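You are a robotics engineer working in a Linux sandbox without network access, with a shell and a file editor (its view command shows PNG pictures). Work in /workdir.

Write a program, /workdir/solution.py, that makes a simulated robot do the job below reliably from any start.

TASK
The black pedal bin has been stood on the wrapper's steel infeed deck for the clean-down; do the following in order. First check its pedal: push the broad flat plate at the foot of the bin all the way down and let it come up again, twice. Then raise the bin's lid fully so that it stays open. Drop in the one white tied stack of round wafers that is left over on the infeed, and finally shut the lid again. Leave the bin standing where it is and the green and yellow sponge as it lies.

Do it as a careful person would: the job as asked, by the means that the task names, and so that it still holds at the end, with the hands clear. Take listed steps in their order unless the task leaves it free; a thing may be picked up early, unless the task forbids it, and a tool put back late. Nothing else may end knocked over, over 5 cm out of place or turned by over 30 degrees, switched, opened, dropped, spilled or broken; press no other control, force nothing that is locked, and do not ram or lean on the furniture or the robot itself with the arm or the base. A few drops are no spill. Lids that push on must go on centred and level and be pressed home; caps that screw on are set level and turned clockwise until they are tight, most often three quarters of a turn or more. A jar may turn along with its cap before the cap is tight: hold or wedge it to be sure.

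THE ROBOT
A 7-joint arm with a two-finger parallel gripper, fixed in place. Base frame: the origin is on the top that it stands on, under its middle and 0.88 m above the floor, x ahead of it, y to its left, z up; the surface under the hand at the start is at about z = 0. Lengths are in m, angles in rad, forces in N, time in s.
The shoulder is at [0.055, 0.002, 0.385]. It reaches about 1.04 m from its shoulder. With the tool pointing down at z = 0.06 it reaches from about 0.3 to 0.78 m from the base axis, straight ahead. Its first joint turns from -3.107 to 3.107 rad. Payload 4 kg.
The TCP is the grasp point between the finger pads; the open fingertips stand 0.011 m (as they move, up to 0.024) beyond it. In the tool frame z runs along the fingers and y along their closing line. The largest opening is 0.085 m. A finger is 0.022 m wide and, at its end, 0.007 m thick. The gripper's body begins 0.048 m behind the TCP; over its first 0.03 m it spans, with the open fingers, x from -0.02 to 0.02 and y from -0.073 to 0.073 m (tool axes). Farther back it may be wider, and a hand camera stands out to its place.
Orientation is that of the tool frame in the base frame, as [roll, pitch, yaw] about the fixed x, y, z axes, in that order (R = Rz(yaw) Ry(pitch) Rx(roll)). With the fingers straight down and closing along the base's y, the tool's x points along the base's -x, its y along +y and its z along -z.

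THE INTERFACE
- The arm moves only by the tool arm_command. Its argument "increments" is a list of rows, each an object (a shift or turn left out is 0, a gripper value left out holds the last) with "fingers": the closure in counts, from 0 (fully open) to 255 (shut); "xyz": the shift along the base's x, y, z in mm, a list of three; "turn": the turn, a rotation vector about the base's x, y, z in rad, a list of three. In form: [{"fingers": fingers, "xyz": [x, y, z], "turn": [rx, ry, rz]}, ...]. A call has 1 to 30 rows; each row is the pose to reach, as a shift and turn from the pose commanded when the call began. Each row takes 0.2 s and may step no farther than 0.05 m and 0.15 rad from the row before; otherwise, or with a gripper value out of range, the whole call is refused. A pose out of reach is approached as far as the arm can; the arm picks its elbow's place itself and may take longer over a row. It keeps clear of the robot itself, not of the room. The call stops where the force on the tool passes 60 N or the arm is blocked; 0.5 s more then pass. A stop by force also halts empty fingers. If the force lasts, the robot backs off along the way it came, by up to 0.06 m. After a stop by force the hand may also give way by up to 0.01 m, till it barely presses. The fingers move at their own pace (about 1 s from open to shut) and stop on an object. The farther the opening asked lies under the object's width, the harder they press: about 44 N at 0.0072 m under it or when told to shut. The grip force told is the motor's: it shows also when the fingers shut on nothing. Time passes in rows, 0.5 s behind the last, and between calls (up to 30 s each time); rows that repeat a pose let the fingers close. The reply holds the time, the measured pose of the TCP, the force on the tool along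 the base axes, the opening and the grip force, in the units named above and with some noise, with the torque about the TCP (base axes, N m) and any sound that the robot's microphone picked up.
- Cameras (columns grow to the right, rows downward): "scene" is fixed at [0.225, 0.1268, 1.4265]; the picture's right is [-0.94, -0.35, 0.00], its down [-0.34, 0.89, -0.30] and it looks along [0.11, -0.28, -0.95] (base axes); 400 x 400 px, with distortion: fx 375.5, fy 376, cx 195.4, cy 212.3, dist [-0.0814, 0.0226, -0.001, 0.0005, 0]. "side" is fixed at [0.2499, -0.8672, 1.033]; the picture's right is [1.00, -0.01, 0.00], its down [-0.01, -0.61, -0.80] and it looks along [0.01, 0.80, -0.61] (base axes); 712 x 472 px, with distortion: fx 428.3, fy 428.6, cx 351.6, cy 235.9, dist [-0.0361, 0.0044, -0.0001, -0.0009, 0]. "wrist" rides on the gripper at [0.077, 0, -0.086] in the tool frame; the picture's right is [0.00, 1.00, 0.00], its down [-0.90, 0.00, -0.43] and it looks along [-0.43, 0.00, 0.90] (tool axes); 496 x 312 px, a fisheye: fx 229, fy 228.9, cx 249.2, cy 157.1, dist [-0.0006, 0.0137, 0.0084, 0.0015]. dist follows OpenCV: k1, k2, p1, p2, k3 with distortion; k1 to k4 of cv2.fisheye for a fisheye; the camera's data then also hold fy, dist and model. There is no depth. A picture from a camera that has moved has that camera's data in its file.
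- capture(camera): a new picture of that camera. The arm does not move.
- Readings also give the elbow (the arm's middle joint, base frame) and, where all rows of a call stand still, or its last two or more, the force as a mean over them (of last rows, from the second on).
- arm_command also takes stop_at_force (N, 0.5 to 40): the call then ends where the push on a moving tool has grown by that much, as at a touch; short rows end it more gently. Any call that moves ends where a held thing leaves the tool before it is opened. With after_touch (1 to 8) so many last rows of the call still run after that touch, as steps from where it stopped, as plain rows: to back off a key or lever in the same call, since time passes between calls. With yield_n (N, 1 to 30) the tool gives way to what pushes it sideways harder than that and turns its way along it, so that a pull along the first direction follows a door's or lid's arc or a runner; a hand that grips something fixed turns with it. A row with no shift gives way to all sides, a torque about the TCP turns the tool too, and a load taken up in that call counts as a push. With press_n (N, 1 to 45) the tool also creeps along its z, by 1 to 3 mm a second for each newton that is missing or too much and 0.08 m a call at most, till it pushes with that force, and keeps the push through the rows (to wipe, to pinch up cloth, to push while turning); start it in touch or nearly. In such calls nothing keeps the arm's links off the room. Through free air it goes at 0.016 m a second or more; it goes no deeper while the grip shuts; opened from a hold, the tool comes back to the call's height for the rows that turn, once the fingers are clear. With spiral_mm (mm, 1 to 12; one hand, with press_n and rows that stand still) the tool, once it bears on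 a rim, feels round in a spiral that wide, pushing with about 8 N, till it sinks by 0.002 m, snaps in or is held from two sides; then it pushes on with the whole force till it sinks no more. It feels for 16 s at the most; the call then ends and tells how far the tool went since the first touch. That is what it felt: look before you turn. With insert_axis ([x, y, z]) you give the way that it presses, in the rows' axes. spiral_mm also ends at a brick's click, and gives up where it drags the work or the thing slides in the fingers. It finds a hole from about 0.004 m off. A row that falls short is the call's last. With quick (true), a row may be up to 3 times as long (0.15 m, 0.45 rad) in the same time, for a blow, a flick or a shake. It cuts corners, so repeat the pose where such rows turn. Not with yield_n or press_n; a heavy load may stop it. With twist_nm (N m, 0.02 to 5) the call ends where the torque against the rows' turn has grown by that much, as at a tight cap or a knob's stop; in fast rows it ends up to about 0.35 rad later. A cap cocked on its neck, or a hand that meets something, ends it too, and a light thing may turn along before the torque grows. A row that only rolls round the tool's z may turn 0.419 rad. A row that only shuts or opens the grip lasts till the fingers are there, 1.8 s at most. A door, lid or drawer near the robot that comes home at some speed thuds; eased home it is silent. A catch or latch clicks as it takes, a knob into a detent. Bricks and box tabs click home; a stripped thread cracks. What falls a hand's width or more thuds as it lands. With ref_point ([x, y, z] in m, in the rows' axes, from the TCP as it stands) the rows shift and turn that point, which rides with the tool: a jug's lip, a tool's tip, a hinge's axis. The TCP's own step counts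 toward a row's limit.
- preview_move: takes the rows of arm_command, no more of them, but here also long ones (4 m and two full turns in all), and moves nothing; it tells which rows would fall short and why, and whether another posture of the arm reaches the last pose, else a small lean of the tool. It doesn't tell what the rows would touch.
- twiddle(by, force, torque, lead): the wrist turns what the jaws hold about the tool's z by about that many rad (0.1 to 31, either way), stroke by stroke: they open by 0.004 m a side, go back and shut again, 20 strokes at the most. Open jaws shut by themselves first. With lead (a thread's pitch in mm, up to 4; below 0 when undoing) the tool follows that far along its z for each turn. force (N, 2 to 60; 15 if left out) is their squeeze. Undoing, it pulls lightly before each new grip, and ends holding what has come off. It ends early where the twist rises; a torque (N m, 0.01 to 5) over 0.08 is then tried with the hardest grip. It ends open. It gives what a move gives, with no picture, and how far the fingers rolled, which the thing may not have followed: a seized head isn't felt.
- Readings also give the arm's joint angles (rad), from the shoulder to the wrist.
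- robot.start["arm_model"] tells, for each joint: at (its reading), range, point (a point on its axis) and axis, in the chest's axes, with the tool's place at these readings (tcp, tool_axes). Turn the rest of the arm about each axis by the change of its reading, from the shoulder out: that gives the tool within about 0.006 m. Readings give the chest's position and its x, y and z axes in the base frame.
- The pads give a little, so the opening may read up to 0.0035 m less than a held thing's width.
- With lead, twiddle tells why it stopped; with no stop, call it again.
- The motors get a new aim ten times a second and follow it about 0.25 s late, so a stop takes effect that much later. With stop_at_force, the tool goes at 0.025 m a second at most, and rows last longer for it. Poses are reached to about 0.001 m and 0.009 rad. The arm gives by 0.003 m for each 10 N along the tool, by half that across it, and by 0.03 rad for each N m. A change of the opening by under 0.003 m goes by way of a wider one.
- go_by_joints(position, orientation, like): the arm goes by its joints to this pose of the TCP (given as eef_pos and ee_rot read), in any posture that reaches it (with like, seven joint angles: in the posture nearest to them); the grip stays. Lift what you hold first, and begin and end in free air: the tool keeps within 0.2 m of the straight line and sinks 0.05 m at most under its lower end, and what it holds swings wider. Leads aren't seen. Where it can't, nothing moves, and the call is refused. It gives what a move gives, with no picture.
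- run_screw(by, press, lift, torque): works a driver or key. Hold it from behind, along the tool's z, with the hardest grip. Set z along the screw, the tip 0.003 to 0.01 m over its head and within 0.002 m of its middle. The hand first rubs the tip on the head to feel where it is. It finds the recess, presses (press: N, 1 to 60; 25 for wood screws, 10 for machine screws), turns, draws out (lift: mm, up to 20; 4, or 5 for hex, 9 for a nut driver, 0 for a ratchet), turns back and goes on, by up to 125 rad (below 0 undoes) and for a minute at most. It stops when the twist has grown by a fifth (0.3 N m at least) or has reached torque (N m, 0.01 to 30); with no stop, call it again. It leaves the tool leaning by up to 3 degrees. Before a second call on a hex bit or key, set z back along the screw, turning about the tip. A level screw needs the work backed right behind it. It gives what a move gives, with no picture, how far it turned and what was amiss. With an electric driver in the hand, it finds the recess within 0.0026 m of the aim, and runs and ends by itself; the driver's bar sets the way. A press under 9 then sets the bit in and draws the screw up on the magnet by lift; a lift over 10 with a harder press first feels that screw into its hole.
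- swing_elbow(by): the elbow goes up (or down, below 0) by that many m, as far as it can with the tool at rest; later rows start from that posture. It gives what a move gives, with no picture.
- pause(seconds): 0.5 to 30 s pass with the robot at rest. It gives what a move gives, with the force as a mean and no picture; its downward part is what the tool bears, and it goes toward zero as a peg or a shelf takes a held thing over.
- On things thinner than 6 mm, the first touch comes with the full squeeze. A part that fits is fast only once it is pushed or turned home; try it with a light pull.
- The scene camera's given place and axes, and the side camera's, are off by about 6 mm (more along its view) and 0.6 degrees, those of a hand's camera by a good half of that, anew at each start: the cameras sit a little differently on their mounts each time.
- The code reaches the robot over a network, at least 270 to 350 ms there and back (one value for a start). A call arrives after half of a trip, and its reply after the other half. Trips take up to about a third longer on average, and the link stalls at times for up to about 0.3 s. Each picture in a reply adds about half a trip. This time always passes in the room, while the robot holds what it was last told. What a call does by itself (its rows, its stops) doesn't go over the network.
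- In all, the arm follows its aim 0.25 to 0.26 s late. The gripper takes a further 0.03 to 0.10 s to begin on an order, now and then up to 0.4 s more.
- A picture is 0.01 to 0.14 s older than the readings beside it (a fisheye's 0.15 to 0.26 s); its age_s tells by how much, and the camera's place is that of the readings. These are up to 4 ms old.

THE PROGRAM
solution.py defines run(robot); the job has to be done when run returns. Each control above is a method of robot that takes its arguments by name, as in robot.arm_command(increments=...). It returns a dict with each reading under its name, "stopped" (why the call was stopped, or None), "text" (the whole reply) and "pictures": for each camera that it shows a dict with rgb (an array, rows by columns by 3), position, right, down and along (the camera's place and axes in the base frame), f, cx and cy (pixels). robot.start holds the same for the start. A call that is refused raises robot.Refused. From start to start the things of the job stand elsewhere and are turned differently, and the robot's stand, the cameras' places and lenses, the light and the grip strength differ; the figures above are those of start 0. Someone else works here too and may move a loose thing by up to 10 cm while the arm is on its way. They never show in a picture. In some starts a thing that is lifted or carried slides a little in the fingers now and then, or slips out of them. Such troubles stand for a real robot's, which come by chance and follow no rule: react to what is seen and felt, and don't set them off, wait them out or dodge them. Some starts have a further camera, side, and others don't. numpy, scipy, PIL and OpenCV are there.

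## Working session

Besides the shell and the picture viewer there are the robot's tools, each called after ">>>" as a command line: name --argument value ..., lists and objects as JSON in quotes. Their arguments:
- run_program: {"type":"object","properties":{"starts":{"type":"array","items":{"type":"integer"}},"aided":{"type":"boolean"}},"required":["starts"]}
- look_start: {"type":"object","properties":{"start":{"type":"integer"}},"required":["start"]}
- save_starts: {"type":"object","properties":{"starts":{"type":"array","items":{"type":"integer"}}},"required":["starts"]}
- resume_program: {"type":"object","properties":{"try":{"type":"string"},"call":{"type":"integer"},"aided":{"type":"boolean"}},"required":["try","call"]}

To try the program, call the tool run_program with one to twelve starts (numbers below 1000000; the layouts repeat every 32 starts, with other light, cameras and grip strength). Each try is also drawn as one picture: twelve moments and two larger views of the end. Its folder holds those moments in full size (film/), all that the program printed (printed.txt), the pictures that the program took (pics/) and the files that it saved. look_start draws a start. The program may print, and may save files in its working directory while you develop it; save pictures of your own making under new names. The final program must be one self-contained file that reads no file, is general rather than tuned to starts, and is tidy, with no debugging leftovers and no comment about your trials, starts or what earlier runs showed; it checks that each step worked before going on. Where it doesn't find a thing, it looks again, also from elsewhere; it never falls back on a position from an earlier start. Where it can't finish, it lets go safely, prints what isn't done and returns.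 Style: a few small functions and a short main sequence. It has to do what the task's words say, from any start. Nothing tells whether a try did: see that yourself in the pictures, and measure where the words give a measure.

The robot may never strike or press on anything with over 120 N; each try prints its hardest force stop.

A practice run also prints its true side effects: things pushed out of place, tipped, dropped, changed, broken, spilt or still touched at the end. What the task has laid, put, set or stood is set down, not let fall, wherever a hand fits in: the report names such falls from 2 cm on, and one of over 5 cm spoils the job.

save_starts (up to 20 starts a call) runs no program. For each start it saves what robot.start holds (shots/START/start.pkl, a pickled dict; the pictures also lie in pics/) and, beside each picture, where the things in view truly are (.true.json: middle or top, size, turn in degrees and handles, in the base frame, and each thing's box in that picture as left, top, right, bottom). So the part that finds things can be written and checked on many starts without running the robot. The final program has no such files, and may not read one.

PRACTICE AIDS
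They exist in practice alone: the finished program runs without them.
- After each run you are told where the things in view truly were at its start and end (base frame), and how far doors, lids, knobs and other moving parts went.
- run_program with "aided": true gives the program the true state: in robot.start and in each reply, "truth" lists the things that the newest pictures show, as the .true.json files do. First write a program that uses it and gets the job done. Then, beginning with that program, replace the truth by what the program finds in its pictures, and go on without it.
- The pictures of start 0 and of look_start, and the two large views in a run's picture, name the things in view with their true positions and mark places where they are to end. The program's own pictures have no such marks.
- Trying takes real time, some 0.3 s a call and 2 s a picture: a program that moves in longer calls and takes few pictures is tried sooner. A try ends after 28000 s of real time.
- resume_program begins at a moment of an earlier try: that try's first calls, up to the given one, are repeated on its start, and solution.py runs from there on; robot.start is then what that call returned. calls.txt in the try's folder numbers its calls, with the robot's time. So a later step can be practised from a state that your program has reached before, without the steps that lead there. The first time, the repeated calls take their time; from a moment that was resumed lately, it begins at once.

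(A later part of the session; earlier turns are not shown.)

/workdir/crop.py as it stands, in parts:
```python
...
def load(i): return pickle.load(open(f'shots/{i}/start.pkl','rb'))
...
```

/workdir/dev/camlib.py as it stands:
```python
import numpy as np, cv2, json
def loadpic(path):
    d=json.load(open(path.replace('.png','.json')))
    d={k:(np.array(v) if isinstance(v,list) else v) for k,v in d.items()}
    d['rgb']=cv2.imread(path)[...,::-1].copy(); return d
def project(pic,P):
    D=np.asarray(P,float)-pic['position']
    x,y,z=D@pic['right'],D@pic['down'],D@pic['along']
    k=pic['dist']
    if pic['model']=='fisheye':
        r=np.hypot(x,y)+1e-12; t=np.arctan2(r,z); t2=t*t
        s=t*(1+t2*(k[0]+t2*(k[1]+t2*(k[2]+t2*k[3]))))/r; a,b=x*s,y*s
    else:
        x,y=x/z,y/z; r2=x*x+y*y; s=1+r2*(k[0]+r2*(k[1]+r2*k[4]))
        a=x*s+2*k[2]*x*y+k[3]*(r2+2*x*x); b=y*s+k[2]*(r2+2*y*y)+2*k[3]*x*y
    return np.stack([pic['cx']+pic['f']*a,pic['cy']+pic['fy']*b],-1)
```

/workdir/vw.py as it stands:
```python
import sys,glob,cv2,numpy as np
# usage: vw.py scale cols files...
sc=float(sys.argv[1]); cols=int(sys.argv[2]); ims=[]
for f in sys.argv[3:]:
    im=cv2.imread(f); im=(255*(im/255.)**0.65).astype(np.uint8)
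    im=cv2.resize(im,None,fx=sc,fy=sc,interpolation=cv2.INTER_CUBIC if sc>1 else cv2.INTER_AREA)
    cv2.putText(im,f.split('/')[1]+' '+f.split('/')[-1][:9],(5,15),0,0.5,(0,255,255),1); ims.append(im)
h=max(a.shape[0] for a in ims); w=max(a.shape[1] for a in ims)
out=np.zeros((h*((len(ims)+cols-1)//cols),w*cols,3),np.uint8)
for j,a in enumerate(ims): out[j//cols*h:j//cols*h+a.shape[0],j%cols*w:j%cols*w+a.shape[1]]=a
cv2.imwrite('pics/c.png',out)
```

>>> run_program --starts '[13]' --aided true

```text
start 13: the program ran to its end; ended at 154 s after 88 calls; force stops 0; side effects: none; picture: runs/006_start13/film.png
truly, at the start (base frame, m): pedal middle [0.535, -0.08, 0.039], turned to -0.0 degrees (shut 0.0, open 6.0); pedal bin lid middle [0.527, 0.069, 0.363], turned to -0.0 degrees (shut 0.0, open 94.0); long tied wafer stack middle [0.378, 0.612, 0.037], turned 82.0 degrees; pedal bin middle [0.527, 0.07, 0.173], turned 3.0 degrees
truly, at the end (base frame, m): pedal middle [0.535, -0.08, 0.039], turned to -0.0 degrees (shut 0.0, open 6.0); pedal bin lid middle [0.527, 0.069, 0.363], turned to -0.0 degrees (shut 0.0, open 94.0); long tied wafer stack middle [0.526, 0.077, 0.062], turned -81.0 degrees; pedal bin middle [0.527, 0.07, 0.173], turned 3.0 degrees
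truly, parts that move: pedal turns from 0 (shut) to 6 (open) degrees: -0 at the start, -0 to 6.4 on the way, -0 at the end; pedal bin lid turns from 0 (shut) to 94 (open) degrees: -0 at the start, -0 to 91.4 on the way, -0 at the end; sliding guide rail slides from 0 (shut) to 30 (open) mm: 0 at the start, 0 to 0 on the way, 0 at the end; chain pusher slides from -104 (shut) to 4 (open) mm: -0 at the start, -0 to -0 on the way, -0 at the end
34.6 p [0.494, 0.1599, 0.6248] F [-0.5, -1.6, -0.6] gap 0.0322 0.0 q [0.94, -0.26, 0.23, 1.82, 0.75, 0.78, -1.03]    
  truth scene {'pedal': -0.0, 'pedal bin lid': 85.0, 'long tied wafer stack': [0.526, 0.077, 0.062], 'pedal bin': [0.527, 0.07, 0.173]}
arm_co t 136.7 p [0.4999, 0.1037, 0.6141] F [-0.3, 0.7, -0.4] gap 0.0322 0.0 q [1.05, -0.39, 0.54, 1.88, 0.53, 0.67, -0.83]    
  truth scene {'pedal': -0.0, 'pedal bin lid': 69.0, 'long tied wafer stack': [0.526, 0.077, 0.062], 'pedal bin': [0.527, 0.07, 0.173]}
arm_co t 138.8 p [0.5039, 0.0538, 0.5906] F [-0.8, 0.3, 0.3] gap 0.0322 0.0 q [1.23, -0.56, 0.83, 1.93, 0.42, 0.61, -0.68]    
  truth scene {'pedal': -0.0, 'pedal bin lid': 56.1, 'long tied wafer stack': [0.526, 0.077, 0.062], 'pedal bin': [0.527, 0.07, 0.173]}
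arm_co t 141.2 p [0.5073, 0.004, 0.5566] F [0.6, -0.2, -2.2] gap 0.0322 0.3 q [1.35, -0.78, 1.04, 1.96, 0.37, 0.61, -0.58]    
  truth scene {'pedal': -0.0, 'pedal bin lid': 43.7, 'long tied wafer stack': [0.526, 0.077, 0.062], 'pedal bin': [0.527, 0.07, 0.173]}
arm_co t 143.3 p [0.5117, -0.0319, 0.5149] F [-1.1, -0.6, -1.0] gap 0.0322 0.2 q [1.44, -1.03, 1.18, 1.99, 0.38, 0.6, -0.52]    
  truth scene {'pedal': -0.0, 'pedal bin lid': 32.4, 'long tied wafer stack': [0.526, 0.077, 0.062], 'pedal bin': [0.527, 0.07, 0.173]}
arm_co t 145.4 p [0.5158, -0.0624, 0.464] F [-0.1, -1.1, -0.7] gap 0.0322 0.3 q [1.48, -1.28, 1.3, 1.97, 0.37, 0.65, -0.43]    
  truth scene {'pedal': -0.0, 'pedal bin lid': 20.3, 'long tied wafer stack': [0.526, 0.077, 0.062], 'pedal bin': [0.527, 0.07, 0.173]}
arm_co t 147.6 p [0.5178, -0.0795, 0.4105] F [0.1, 0.1, -1.0] gap 0.0322 0.2 q [1.51, -1.55, 1.39, 1.92, 0.36, 0.72, -0.32]    
  truth scene {'pedal': -0.0, 'pedal bin lid': 8.8, 'long tied wafer stack': [0.526, 0.077, 0.062], 'pedal bin': [0.527, 0.07, 0.173]}
arm_co t 149.8 p [0.5181, -0.087, 0.353] F [-0.1, -0.4, 0.5] gap 0.0322 0.0 q [1.52, -1.81, 1.46, 1.85, 0.36, 0.83, -0.24]   thud 
  truth scene {'pedal': -0.0, 'pedal bin lid': -0.0, 'long tied wafer stack': [0.526, 0.077, 0.062], 'pedal bin': [0.527, 0.07, 0.173]}
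  truth wrist {'pedal': -0.0, 'pedal bin lid': -0.0, 'long tied wafer stack': [0.526, 0.077, 0.062], 'pedal bin': [0.527, 0.07, 0.173]}
arm_co t 152.9 p [0.4886, -0.1393, 0.3535] F [0.4, 0.0, 0.6] gap 0.0322 0.1 q [1.44, -1.8, 1.44, 1.76, 0.32, 1.0, -0.21]    
  truth scene {'pedal': -0.0, 'pedal bin lid': -0.0, 'long tied wafer stack': [0.526, 0.077, 0.062], 'pedal bin': [0.527, 0.07, 0.173]}
```

```bash
cd /workdir; sed -E "s/'pedal bin lid'/lid/; s/'long tied wafer stack'/st/; s/np.float64//g; s/, 'pedal bin.*//" runs/006_start13/printed.txt | cut -c1-200 | head -105
```

```text
arm_co t 1.9 p [0.364, 0.0664, 0.4894] F [0.2, 0.3, -1.4] gap 0.0 22.0 q [2.17, -0.63, 1.12, 1.63, 0.57, 1.78, 2.14]    
  choose ((0.87), (0.034), (0.27), array([-0.53,  0.91,  0.  ,  1.42, -0.47,  1.17, -0.73]))
go_by_ t 5.6 p [0.4445, 0.1639, 0.9024] F [0.9, -0.8, -1.2] gap 0.0 21.5 q [1.43, -0.03, 0.79, 0.57, 0.29, 1.63, 1.41] dq 0.06   
go_by_ t 10.5 p [0.7906, 0.0928, 0.6066] F [-0.2, 0.1, -0.5] gap 0.0 21.8 q [0.24, 0.66, 0.3, 0.48, -0.16, 1.34, 0.1] dq 0.02   
go_by_ t 11.8 p [0.8115, 0.0562, 0.5733] F [0.0, -0.2, 0.1] gap 0.0 22.0 q [0.16, 0.72, 0.29, 0.47, -0.21, 1.32, 0.01] dq 0.01   
go_by_ t 15.2 p [0.5377, -0.1267, 0.1604] F [-1.2, -1.0, 0.1] gap 0.0 21.6 q [-0.52, 0.91, 0.01, 1.42, -0.48, 1.17, -0.72] dq 0.01   
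arm_co t 16.7 p [0.5369, -0.1006, 0.0826] F [-0.5, -1.2, -0.1] gap 0.0 21.8 q [-0.49, 1.03, -0.01, 1.47, -0.52, 1.0, -0.67]    
arm_co t 20.6 p [0.5361, -0.1011, 0.0406] F [1.0, 0.0, 2.1] gap 0.0 18.0 q [-0.5, 1.11, -0.02, 1.45, -0.54, 0.94, -0.62]  stopped in row 15: the force on the tool changed by as much as was ask click 
  truth scene {'pedal': 6.4, lid: 66.8, st: [0.378, 0.612, 0.037]
arm_co t 24.1 p [0.5352, -0.1009, 0.0818] F [0.2, -0.8, 0.4] gap 0.0 22.0 q [-0.5, 1.03, -0.01, 1.48, -0.53, 0.99, -0.66]   thud 
arm_co t 27.9 p [0.5353, -0.0996, 0.0409] F [-0.8, 0.5, 3.3] gap 0.0 18.3 q [-0.5, 1.11, -0.02, 1.46, -0.54, 0.93, -0.62]  stopped in row 15: the force on the tool changed by as much as was ask click 
  truth scene {'pedal': 6.4, lid: 66.8, st: [0.378, 0.612, 0.037]
arm_co t 31.5 p [0.5363, -0.1013, 0.0824] F [0.1, -0.2, 0.6] gap 0.0 21.5 q [-0.49, 1.02, -0.0, 1.48, -0.53, 0.99, -0.66]   thud 
arm_co t 32.9 p [0.5374, -0.1271, 0.1607] F [0.0, 0.2, -0.7] gap 0.0 22.0 q [-0.52, 0.91, 0.02, 1.42, -0.49, 1.17, -0.71]    
arm_co t 34.5 p [0.5377, -0.1269, 0.1604] F [-0.7, -0.5, 0.2] gap 0.032 0.0 q [-0.52, 0.91, 0.02, 1.42, -0.49, 1.17, -0.71]    
  choose ((0.3), (0.043), (2.2), array([-1.11,  0.84,  0.  ,  2.19, -1.37,  1.59,  1.46]))
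go_by_ t 38.3 p [0.5842, -0.174, 0.2289] F [-1.0, -0.4, -0.6] gap 0.032 0.1 q [-0.68, 0.89, 0.01, 1.32, -0.72, 1.28, -0.13] dq 0.01   
go_by_ t 42.4 p [0.5194, -0.1664, 0.3082] F [-0.5, 0.8, -0.4] gap 0.032 0.0 q [-0.98, 0.86, -0.01, 1.72, -1.16, 1.49, 0.94] dq 0.01   
go_by_ t 44.9 p [0.4612, -0.1213, 0.3527] F [-0.9, 0.2, -0.1] gap 0.032 0.1 q [-1.11, 0.84, -0.0, 2.18, -1.37, 1.59, 1.46] dq 0.00   
[-55.         -60.           0.         -57.29577951]
  truth wrist {'pedal': -0.0, lid: -0.0, st: [0.378, 0.612, 0.037]
arm_co t 48.6 p [0.5089, -0.0849, 0.3525] F [0.0, -0.1, -0.3] gap 0.032 0.1 q [-0.98, 0.84, -0.07, 2.2, -1.53, 1.52, 1.47]    
  truth wrist {'pedal': -0.0, lid: -0.0, st: [0.378, 0.612, 0.037]
arm_co t 50.8 p [0.5085, -0.0781, 0.4098] F [-0.1, 0.4, -0.5] gap 0.032 0.3 q [-0.96, 0.56, -0.05, 2.23, -1.54, 1.43, 1.39]    
  truth scene {'pedal': -0.0, lid: 8.8, st: [0.378, 0.612, 0.037]
arm_co t 52.9 p [0.5071, -0.06, 0.4644] F [-0.2, 0.2, -1.2] gap 0.032 0.7 q [-0.9, 0.29, -0.04, 2.23, -1.52, 1.32, 1.28]    
  truth scene {'pedal': -0.0, lid: 20.6, st: [0.378, 0.612, 0.037]
arm_co t 55.8 p [0.5045, -0.0319, 0.5139] F [0.4, -0.8, -0.5] gap 0.032 0.4 q [-0.83, 0.05, -0.07, 2.19, -1.46, 1.17, 1.13]    
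  truth scene {'pedal': -0.0, lid: 32.3, st: [0.378, 0.612, 0.037]
arm_co t 58.0 p [0.5047, 0.0068, 0.5536] F [0.6, 0.7, 0.1] gap 0.032 0.4 q [-0.75, -0.15, -0.16, 2.13, -1.38, 0.98, 0.98]    
  truth scene {'pedal': -0.0, lid: 43.7, st: [0.378, 0.612, 0.037]
arm_co t 60.1 p [0.4991, 0.0532, 0.5894] F [-0.1, -1.0, -0.1] gap 0.032 0.1 q [-0.67, -0.31, -0.28, 2.04, -1.16, 0.79, 0.72]    
  truth scene {'pedal': -0.0, lid: 55.9, st: [0.378, 0.612, 0.037]
arm_co t 62.3 p [0.496, 0.1053, 0.6125] F [-0.1, -0.6, 0.1] gap 0.032 0.7 q [-0.56, -0.38, -0.44, 1.95, -0.8, 0.62, 0.37]    
  truth scene {'pedal': -0.0, lid: 67.7, st: [0.378, 0.612, 0.037]
arm_co t 66.0 p [0.4932, 0.1584, 0.6261] F [0.4, -0.7, -0.7] gap 0.032 0.1 q [-0.51, -0.38, -0.68, 1.84, -0.22, 0.56, -0.18]    
  truth scene {'pedal': -0.0, lid: 79.0, st: [0.378, 0.612, 0.037]
arm_co t 69.6 p [0.4907, 0.2162, 0.6245] F [0.2, 0.4, 0.3] gap 0.032 0.0 q [-0.29, -0.18, -0.97, 1.73, 0.72, 0.78, -0.98]    
  truth scene {'pedal': -0.0, lid: 91.0, st: [0.378, 0.612, 0.037]
  truth wrist {'pedal': -0.0, lid: 91.0, st: [0.378, 0.612, 0.037]
arm_co t 73.5 p [0.4376, 0.2157, 0.6561] F [-0.2, 0.1, -0.1] gap 0.032 0.0 q [0.12, -0.24, -0.69, 1.7, 0.7, 0.95, -0.97]    
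  truth scene {'pedal': -0.0, lid: 91.4, st: [0.378, 0.612, 0.037]
arm_co t 75.8 p [0.4375, 0.2158, 0.6562] F [0.5, -0.3, 0.0] gap 0.0846 0.0 q [0.12, -0.24, -0.69, 1.7, 0.7, 0.95, -0.97]    
  choose ((0.44), (0.054), (0.29), array([ 1.09,  1.2 ,  0.  ,  0.7 , -0.  ,  1.24,  0.34]))
go_by_ t 78.2 p [0.463, 0.3057, 0.6642] F [0.3, 0.5, 0.1] gap 0.0846 0.1 q [0.37, -0.02, -0.53, 1.4, 0.5, 1.04, -0.6] dq 0.04   
go_by_ t 81.1 p [0.4732, 0.5514, 0.4003] F [0.4, -0.7, 0.9] gap 0.0846 0.0 q [0.87, 0.7, -0.16, 0.92, 0.16, 1.18, 0.04] dq 0.01   
go_by_ t 83.4 p [0.3781, 0.6121, 0.1269] F [0.6, -0.2, -0.5] gap 0.0846 0.1 q [1.09, 1.2, -0.02, 0.7, 0.02, 1.24, 0.34] dq 0.02   
  truth wrist {'pedal': -0.0, lid: 91.4, st: [0.378, 0.612, 0.037]
arm_co t 88.3 p [0.3781, 0.612, 0.0373] F [0.8, 0.1, -0.6] gap 0.0846 0.1 q [1.09, 1.33, -0.02, 0.71, 0.02, 1.11, 0.33]    
  truth wrist {'pedal': -0.0, lid: 91.4, st: [0.378, 0.612, 0.037]
arm_co t 90.8 p [0.3782, 0.6122, 0.0378] F [0.3, -0.8, 2.2] gap 0.0745 27.3 q [1.08, 1.33, -0.02, 0.7, 0.02, 1.12, 0.34]    
arm_co t 93.0 p [0.3776, 0.6123, 0.1367] F [-0.1, 0.6, -0.8] gap 0.0745 27.1 q [1.08, 1.18, -0.02, 0.7, 0.03, 1.25, 0.32]    
pause t 94.8 p [0.3779, 0.6125, 0.1367] F [-0.1, 0.2, -1.8] gap 0.0745 26.9 q [1.08, 1.18, -0.02, 0.7, 0.03, 1.25, 0.32]    
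  truth wrist {'pedal': -0.0, lid: 91.4, st: [0.378, 0.612, 0.136]
  choose ((0.52), (0.038), (0.44), array([ 0.16,  0.38,  0.  ,  1.24, -0.  ,  1.52, -1.58]))
go_by_ t 97.8 p [0.4981, 0.6507, 0.6288] F [0.3, -0.3, -1.2] gap 0.0745 27.4 q [0.98, 0.75, -0.0, 0.32, 0.0, 1.27, 0.1] dq 0.02   
go_by_ t 100.0 p [0.4419, 0.4382, 0.9509] F [0.1, 0.1, -1.3] gap 0.0745 27.3 q [0.87, 0.29, 0.03, 0.27, -0.0, 1.34, -0.16] dq 0.04   
go_by_ t 103.8 p [0.3542, 0.1243, 1.09] F [-0.6, 0.8, -0.2] gap 0.0745 26.7 q [0.42, -0.11, 0.0, 0.3, 0.01, 1.46, -1.09] dq 0.02   
go_by_ t 105.1 p [0.4208, 0.1327, 1.0486] F [0.5, 0.0, -0.4] gap 0.0745 27.8 q [0.38, -0.04, 0.03, 0.34, 0.0, 1.44, -1.19] dq 0.03   
go_by_ t 108.7 p [0.5257, 0.0761, 0.4503] F [0.4, -0.8, 0.1] gap 0.0745 27.7 q [0.18, 0.38, 0.03, 1.23, -0.01, 1.52, -1.57] dq 0.03   
arm_co t 112.0 p [0.5245, 0.0767, 0.2994] F [-0.3, -0.1, -0.5] gap 0.0745 27.3 q [0.18, 0.48, 0.03, 1.58, -0.02, 1.08, -1.57]    
  truth wrist {'pedal': -0.0, lid: 91.4, st: [0.525, 0.077, 0.299]
arm_co t 113.7 p [0.5247, 0.0767, 0.2995] F [0.6, -0.1, 0.5] gap 0.0851 0.0 q [0.18, 0.48, 0.03, 1.58, -0.02, 1.08, -1.57]   thud 
pause t 115.5 p [0.5246, 0.0767, 0.2994] F [0.2, -0.1, -0.1] gap 0.0851 0.1 q [0.18, 0.48, 0.03, 1.58, -0.02, 1.08, -1.57]    
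  truth wrist {'pedal': -0.0, lid: 91.4, st: [0.526, 0.077, 0.062]
arm_co t 119.5 p [0.5252, 0.0774, 0.4505] F [0.2, 0.2, -0.1] gap 0.0851 0.1 q [0.17, 0.38, 0.01, 1.23, -0.0, 1.52, -1.58]    
  truth wrist {'pedal': -0.0, lid: 91.4, st: [0.526, 0.077, 0.062]
arm_co t 121.6 p [0.5254, 0.0775, 0.4496] F [-0.4, -0.7, -1.5] gap 0.0322 0.1 q [0.17, 0.39, 0.01, 1.24, -0.0, 1.52, -1.58]    
  choose ((0.39), (0.043), (2.37), array([ 1.09, -0.18,  0.  ,  1.71,  0.98,  1.17, -1.19]))
go_by_ t 124.6 p [0.4732, 0.0961, 0.5779] F [0.3, -0.2, -0.7] gap 0.0322 0.1 q [0.35, 0.02, -0.08, 1.37, 0.28, 1.42, -1.46] dq 0.09   
go_by_ t 127.0 p [0.4379, 0.1427, 0.6654] F [-0.4, -0.5, -0.5] gap 0.0322 0.0 q [0.84, -0.23, -0.03, 1.61, 0.74, 1.23, -1.26] dq 0.05   
go_by_ t 128.7 p [0.4382, 0.2165, 0.6549] F [0.7, 0.3, 0.5] gap 0.0322 0.0 q [1.04, -0.18, -0.04, 1.72, 0.97, 1.16, -1.19] dq 0.04   
[-35.         -60.           0.         -57.29577951]
  truth wrist {'pedal': -0.0, lid: 91.4, st: [0.526, 0.077, 0.062]
arm_co t 132.4 p [0.4909, 0.2155, 0.6257] F [-0.4, 0.3, -0.3] gap 0.0322 0.1 q [0.98, -0.11, 0.05, 1.76, 0.99, 0.97, -1.2]    
  truth wrist {'pedal': -0.0, lid: 91.4, st: [0.526, 0.077, 0.062]
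arm_co t 134.6 p [0.494, 0.1599, 0.6248] F [-0.5, -1.6, -0.6] gap 0.0322 0.0 q [0.94, -0.26, 0.23, 1.82, 0.75, 0.78, -1.03]    
  truth scene {'pedal': -0.0, lid: 85.0, st: [0.526, 0.077, 0.062]
arm_co t 136.7 p [0.4999, 0.1037, 0.6141] F [-0.3, 0.7, -0.4] gap 0.0322 0.0 q [1.05, -0.39, 0.54, 1.88, 0.53, 0.67, -0.83]    
  truth scene {'pedal': -0.0, lid: 69.0, st: [0.526, 0.077, 0.062]
arm_co t 138.8 p [0.5039, 0.0538, 0.5906] F [-0.8, 0.3, 0.3] gap 0.0322 0.0 q [1.23, -0.56, 0.83, 1.93, 0.42, 0.61, -0.68]    
  truth scene {'pedal': -0.0, lid: 56.1, st: [0.526, 0.077, 0.062]
arm_co t 141.2 p [0.5073, 0.004, 0.5566] F [0.6, -0.2, -2.2] gap 0.0322 0.3 q [1.35, -0.78, 1.04, 1.96, 0.37, 0.61, -0.58]    
  truth scene {'pedal': -0.0, lid: 43.7, st: [0.526, 0.077, 0.062]
arm_co t 143.3 p [0.5117, -0.0319, 0.5149] F [-1.1, -0.6, -1.0] gap 0.0322 0.2 q [1.44, -1.03, 1.18, 1.99, 0.38, 0.6, -0.52]    
  truth scene {'pedal': -0.0, lid: 32.4, st: [0.526, 0.077, 0.062]
arm_co t 145.4 p [0.5158, -0.0624, 0.464] F [-0.1, -1.1, -0.7] gap 0.0322 0.3 q [1.48, -1.28, 1.3, 1.97, 0.37, 0.65, -0.43]    
  truth scene {'pedal': -0.0, lid: 20.3, st: [0.526, 0.077, 0.062]
arm_co t 147.6 p [0.5178, -0.0795, 0.4105] F [0.1, 0.1, -1.0] gap 0.0322 0.2 q [1.51, -1.55, 1.39, 1.92, 0.36, 0.72, -0.32]    
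  truth scene {'pedal': -0.0, lid: 8.8, st: [0.526, 0.077, 0.062]
arm_co t 149.8 p [0.5181, -0.087, 0.353] F [-0.1, -0.4, 0.5] gap 0.0322 0.0 q [1.52, -1.81, 1.46, 1.85, 0.36, 0.83, -0.24]   thud 
  truth scene {'pedal': -0.0, lid: -0.0, st: [0.526, 0.077, 0.062]
  truth wrist {'pedal': -0.0, lid: -0.0, st: [0.526, 0.077, 0.062]
arm_co t 152.9 p [0.4886, -0.1393, 0.3535] F [0.4, 0.0, 0.6] gap 0.0322 0.1 q [1.44, -1.8, 1.44, 1.76, 0.32, 1.0, -0.21]    
  truth scene {'pedal': -0.0, lid: -0.0, st: [0.526, 0.077, 0.062]
```

View /workdir/runs/006_start13/film.png

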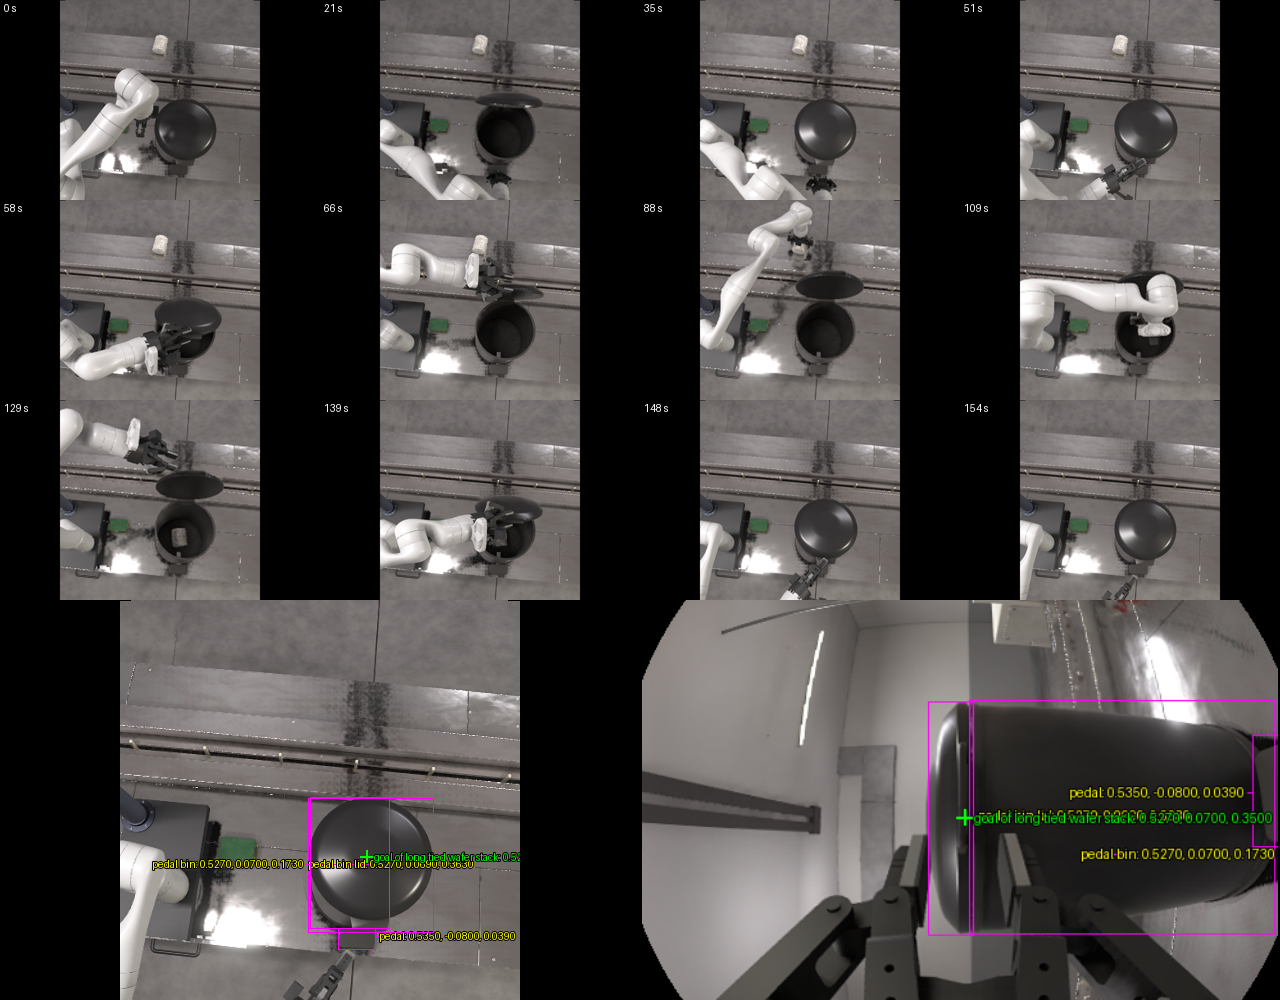

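```bash
cd /workdir; python3 vw.py 1.3 3 $(ls runs/006_start13/pics/*wrist.png | tail -n +2 | head -9); cat > v3.py <<'E'
import sys,pickle; sys.path.insert(0,'dev')
from camlib import *
ims=[]
for i,cam in((0,'side'),(2,'side'),(5,'side'),(1,'side'),(4,'side'),(6,'side')):
    p=pickle.load(open(f'shots/{i}/start.pkl','rb'))['pictures'][cam]
    im=(255*(p['rgb'][...,::-1]/255.)**0.6).astype(np.uint8)
    for z in np.arange(0,1.11,0.1):
        q=project(p,[float(sys.argv[1]),float(sys.argv[2]),z]); cv2.circle(im,tuple(int(t) for t in q),2,(0,0,255),-1)
    ims.append(im)
cv2.imwrite('pics/d.png',np.vstack([np.hstack(ims[:3]),np.hstack(ims[3:])]))
E
python3 - <<'E'
import sys,pickle; sys.path.insert(0,'/workdir/dev')
from camlib import *
from scipy.optimize import least_squares
P=lambda i:pickle.load(open(f'/workdir/shots/{i}/start.pkl','rb'))['pictures']['side']
for name,obs in(('foot',[(0,(250,276)),(1,(298,240)),(2,(549,407)),(4,(96,313)),(6,(280,255)),(5,(533,413))]),('head',[(0,(221,20)),(2,(657,75)),(5,(645,85)),(6,(265,15))])):
    r=least_squares(lambda x:np.concatenate([project(P(i),x)-u for i,u in obs]),[0,0,0.5]); print(name,r.x,r.fun.round())
E
```

```text
foot [-0.06977564  0.16918133  0.076029  ] [-1.  1. -2. -3.  5.  3.  6. -1.  1.  2.  3. -3.]
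head [-0.01130525  0.16461305  0.84508865] [ 5.  0.  1.  4.  2. -3. -2. -1.]
```

View /workdir/pics/c.png

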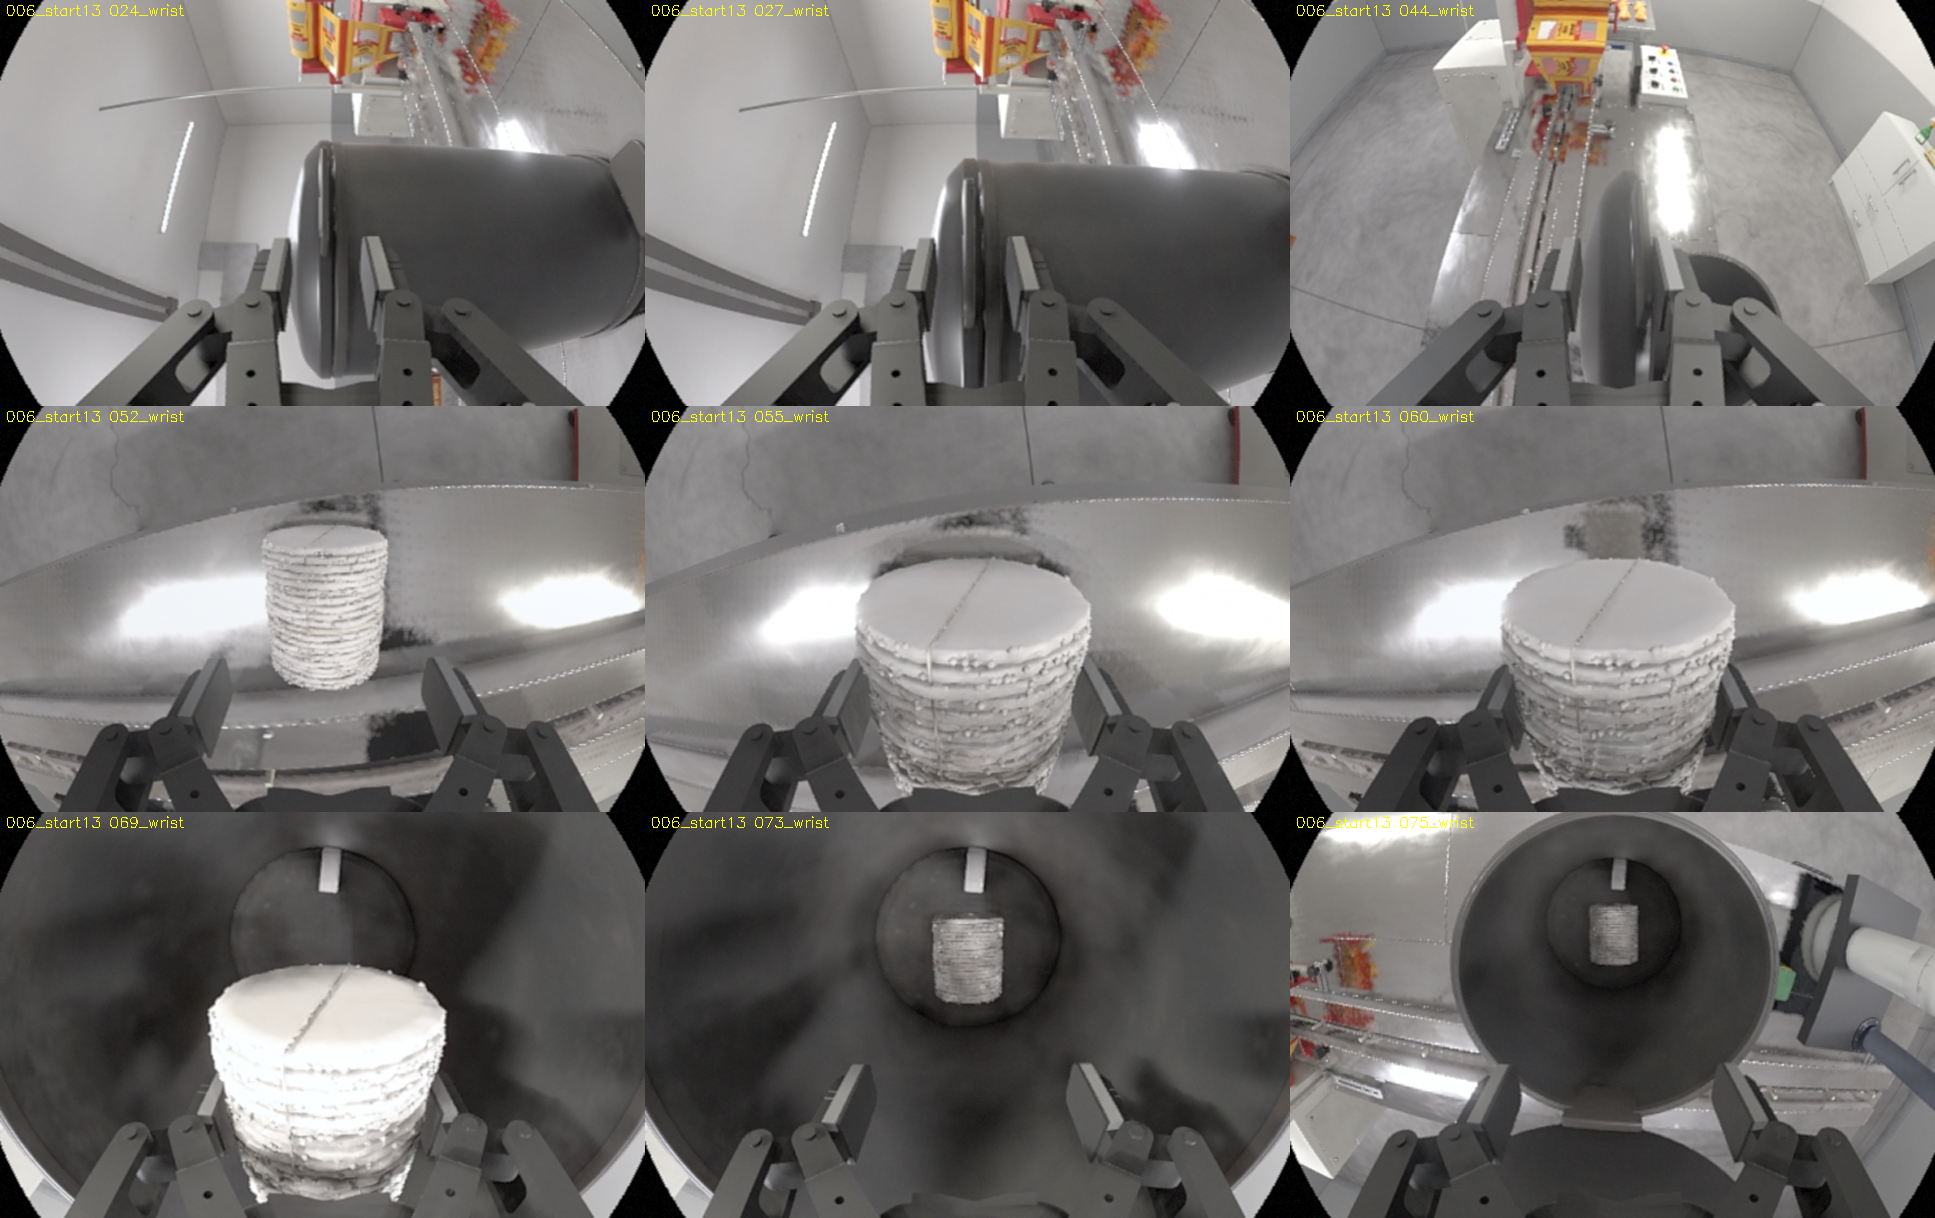

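```bash
cd /workdir; cat > v3.py <<'E'
import sys,pickle; sys.path.insert(0,'dev')
from camlib import *
ims=[]
for i in (0,2,5,1,4,3,9,16,18):
    p=pickle.load(open(f'shots/{i}/start.pkl','rb'))['pictures']['side']
    im=(255*(p['rgb'][...,::-1]/255.)**0.6).astype(np.uint8)
    for c,r in [((-0.072,0.168,z),0.028) for z in np.arange(0.1,0.81,0.1)]+[((-0.015,0.165,0.845),0.07)]:
        q=project(p,c); d=(np.array(c)-p['position'])@p['along']; cv2.circle(im,tuple(int(t) for t in q),int(r*p['f']/max(d,0.05)),(0,0,255),1)
    ims.append(cv2.resize(im,None,fx=0.7,fy=0.7,interpolation=cv2.INTER_AREA))
cv2.imwrite('pics/d.png',np.vstack([np.hstack(ims[:3]),np.hstack(ims[3:6]),np.hstack(ims[6:])]))
E
python3 v3.py
```

```text
(no output)
```

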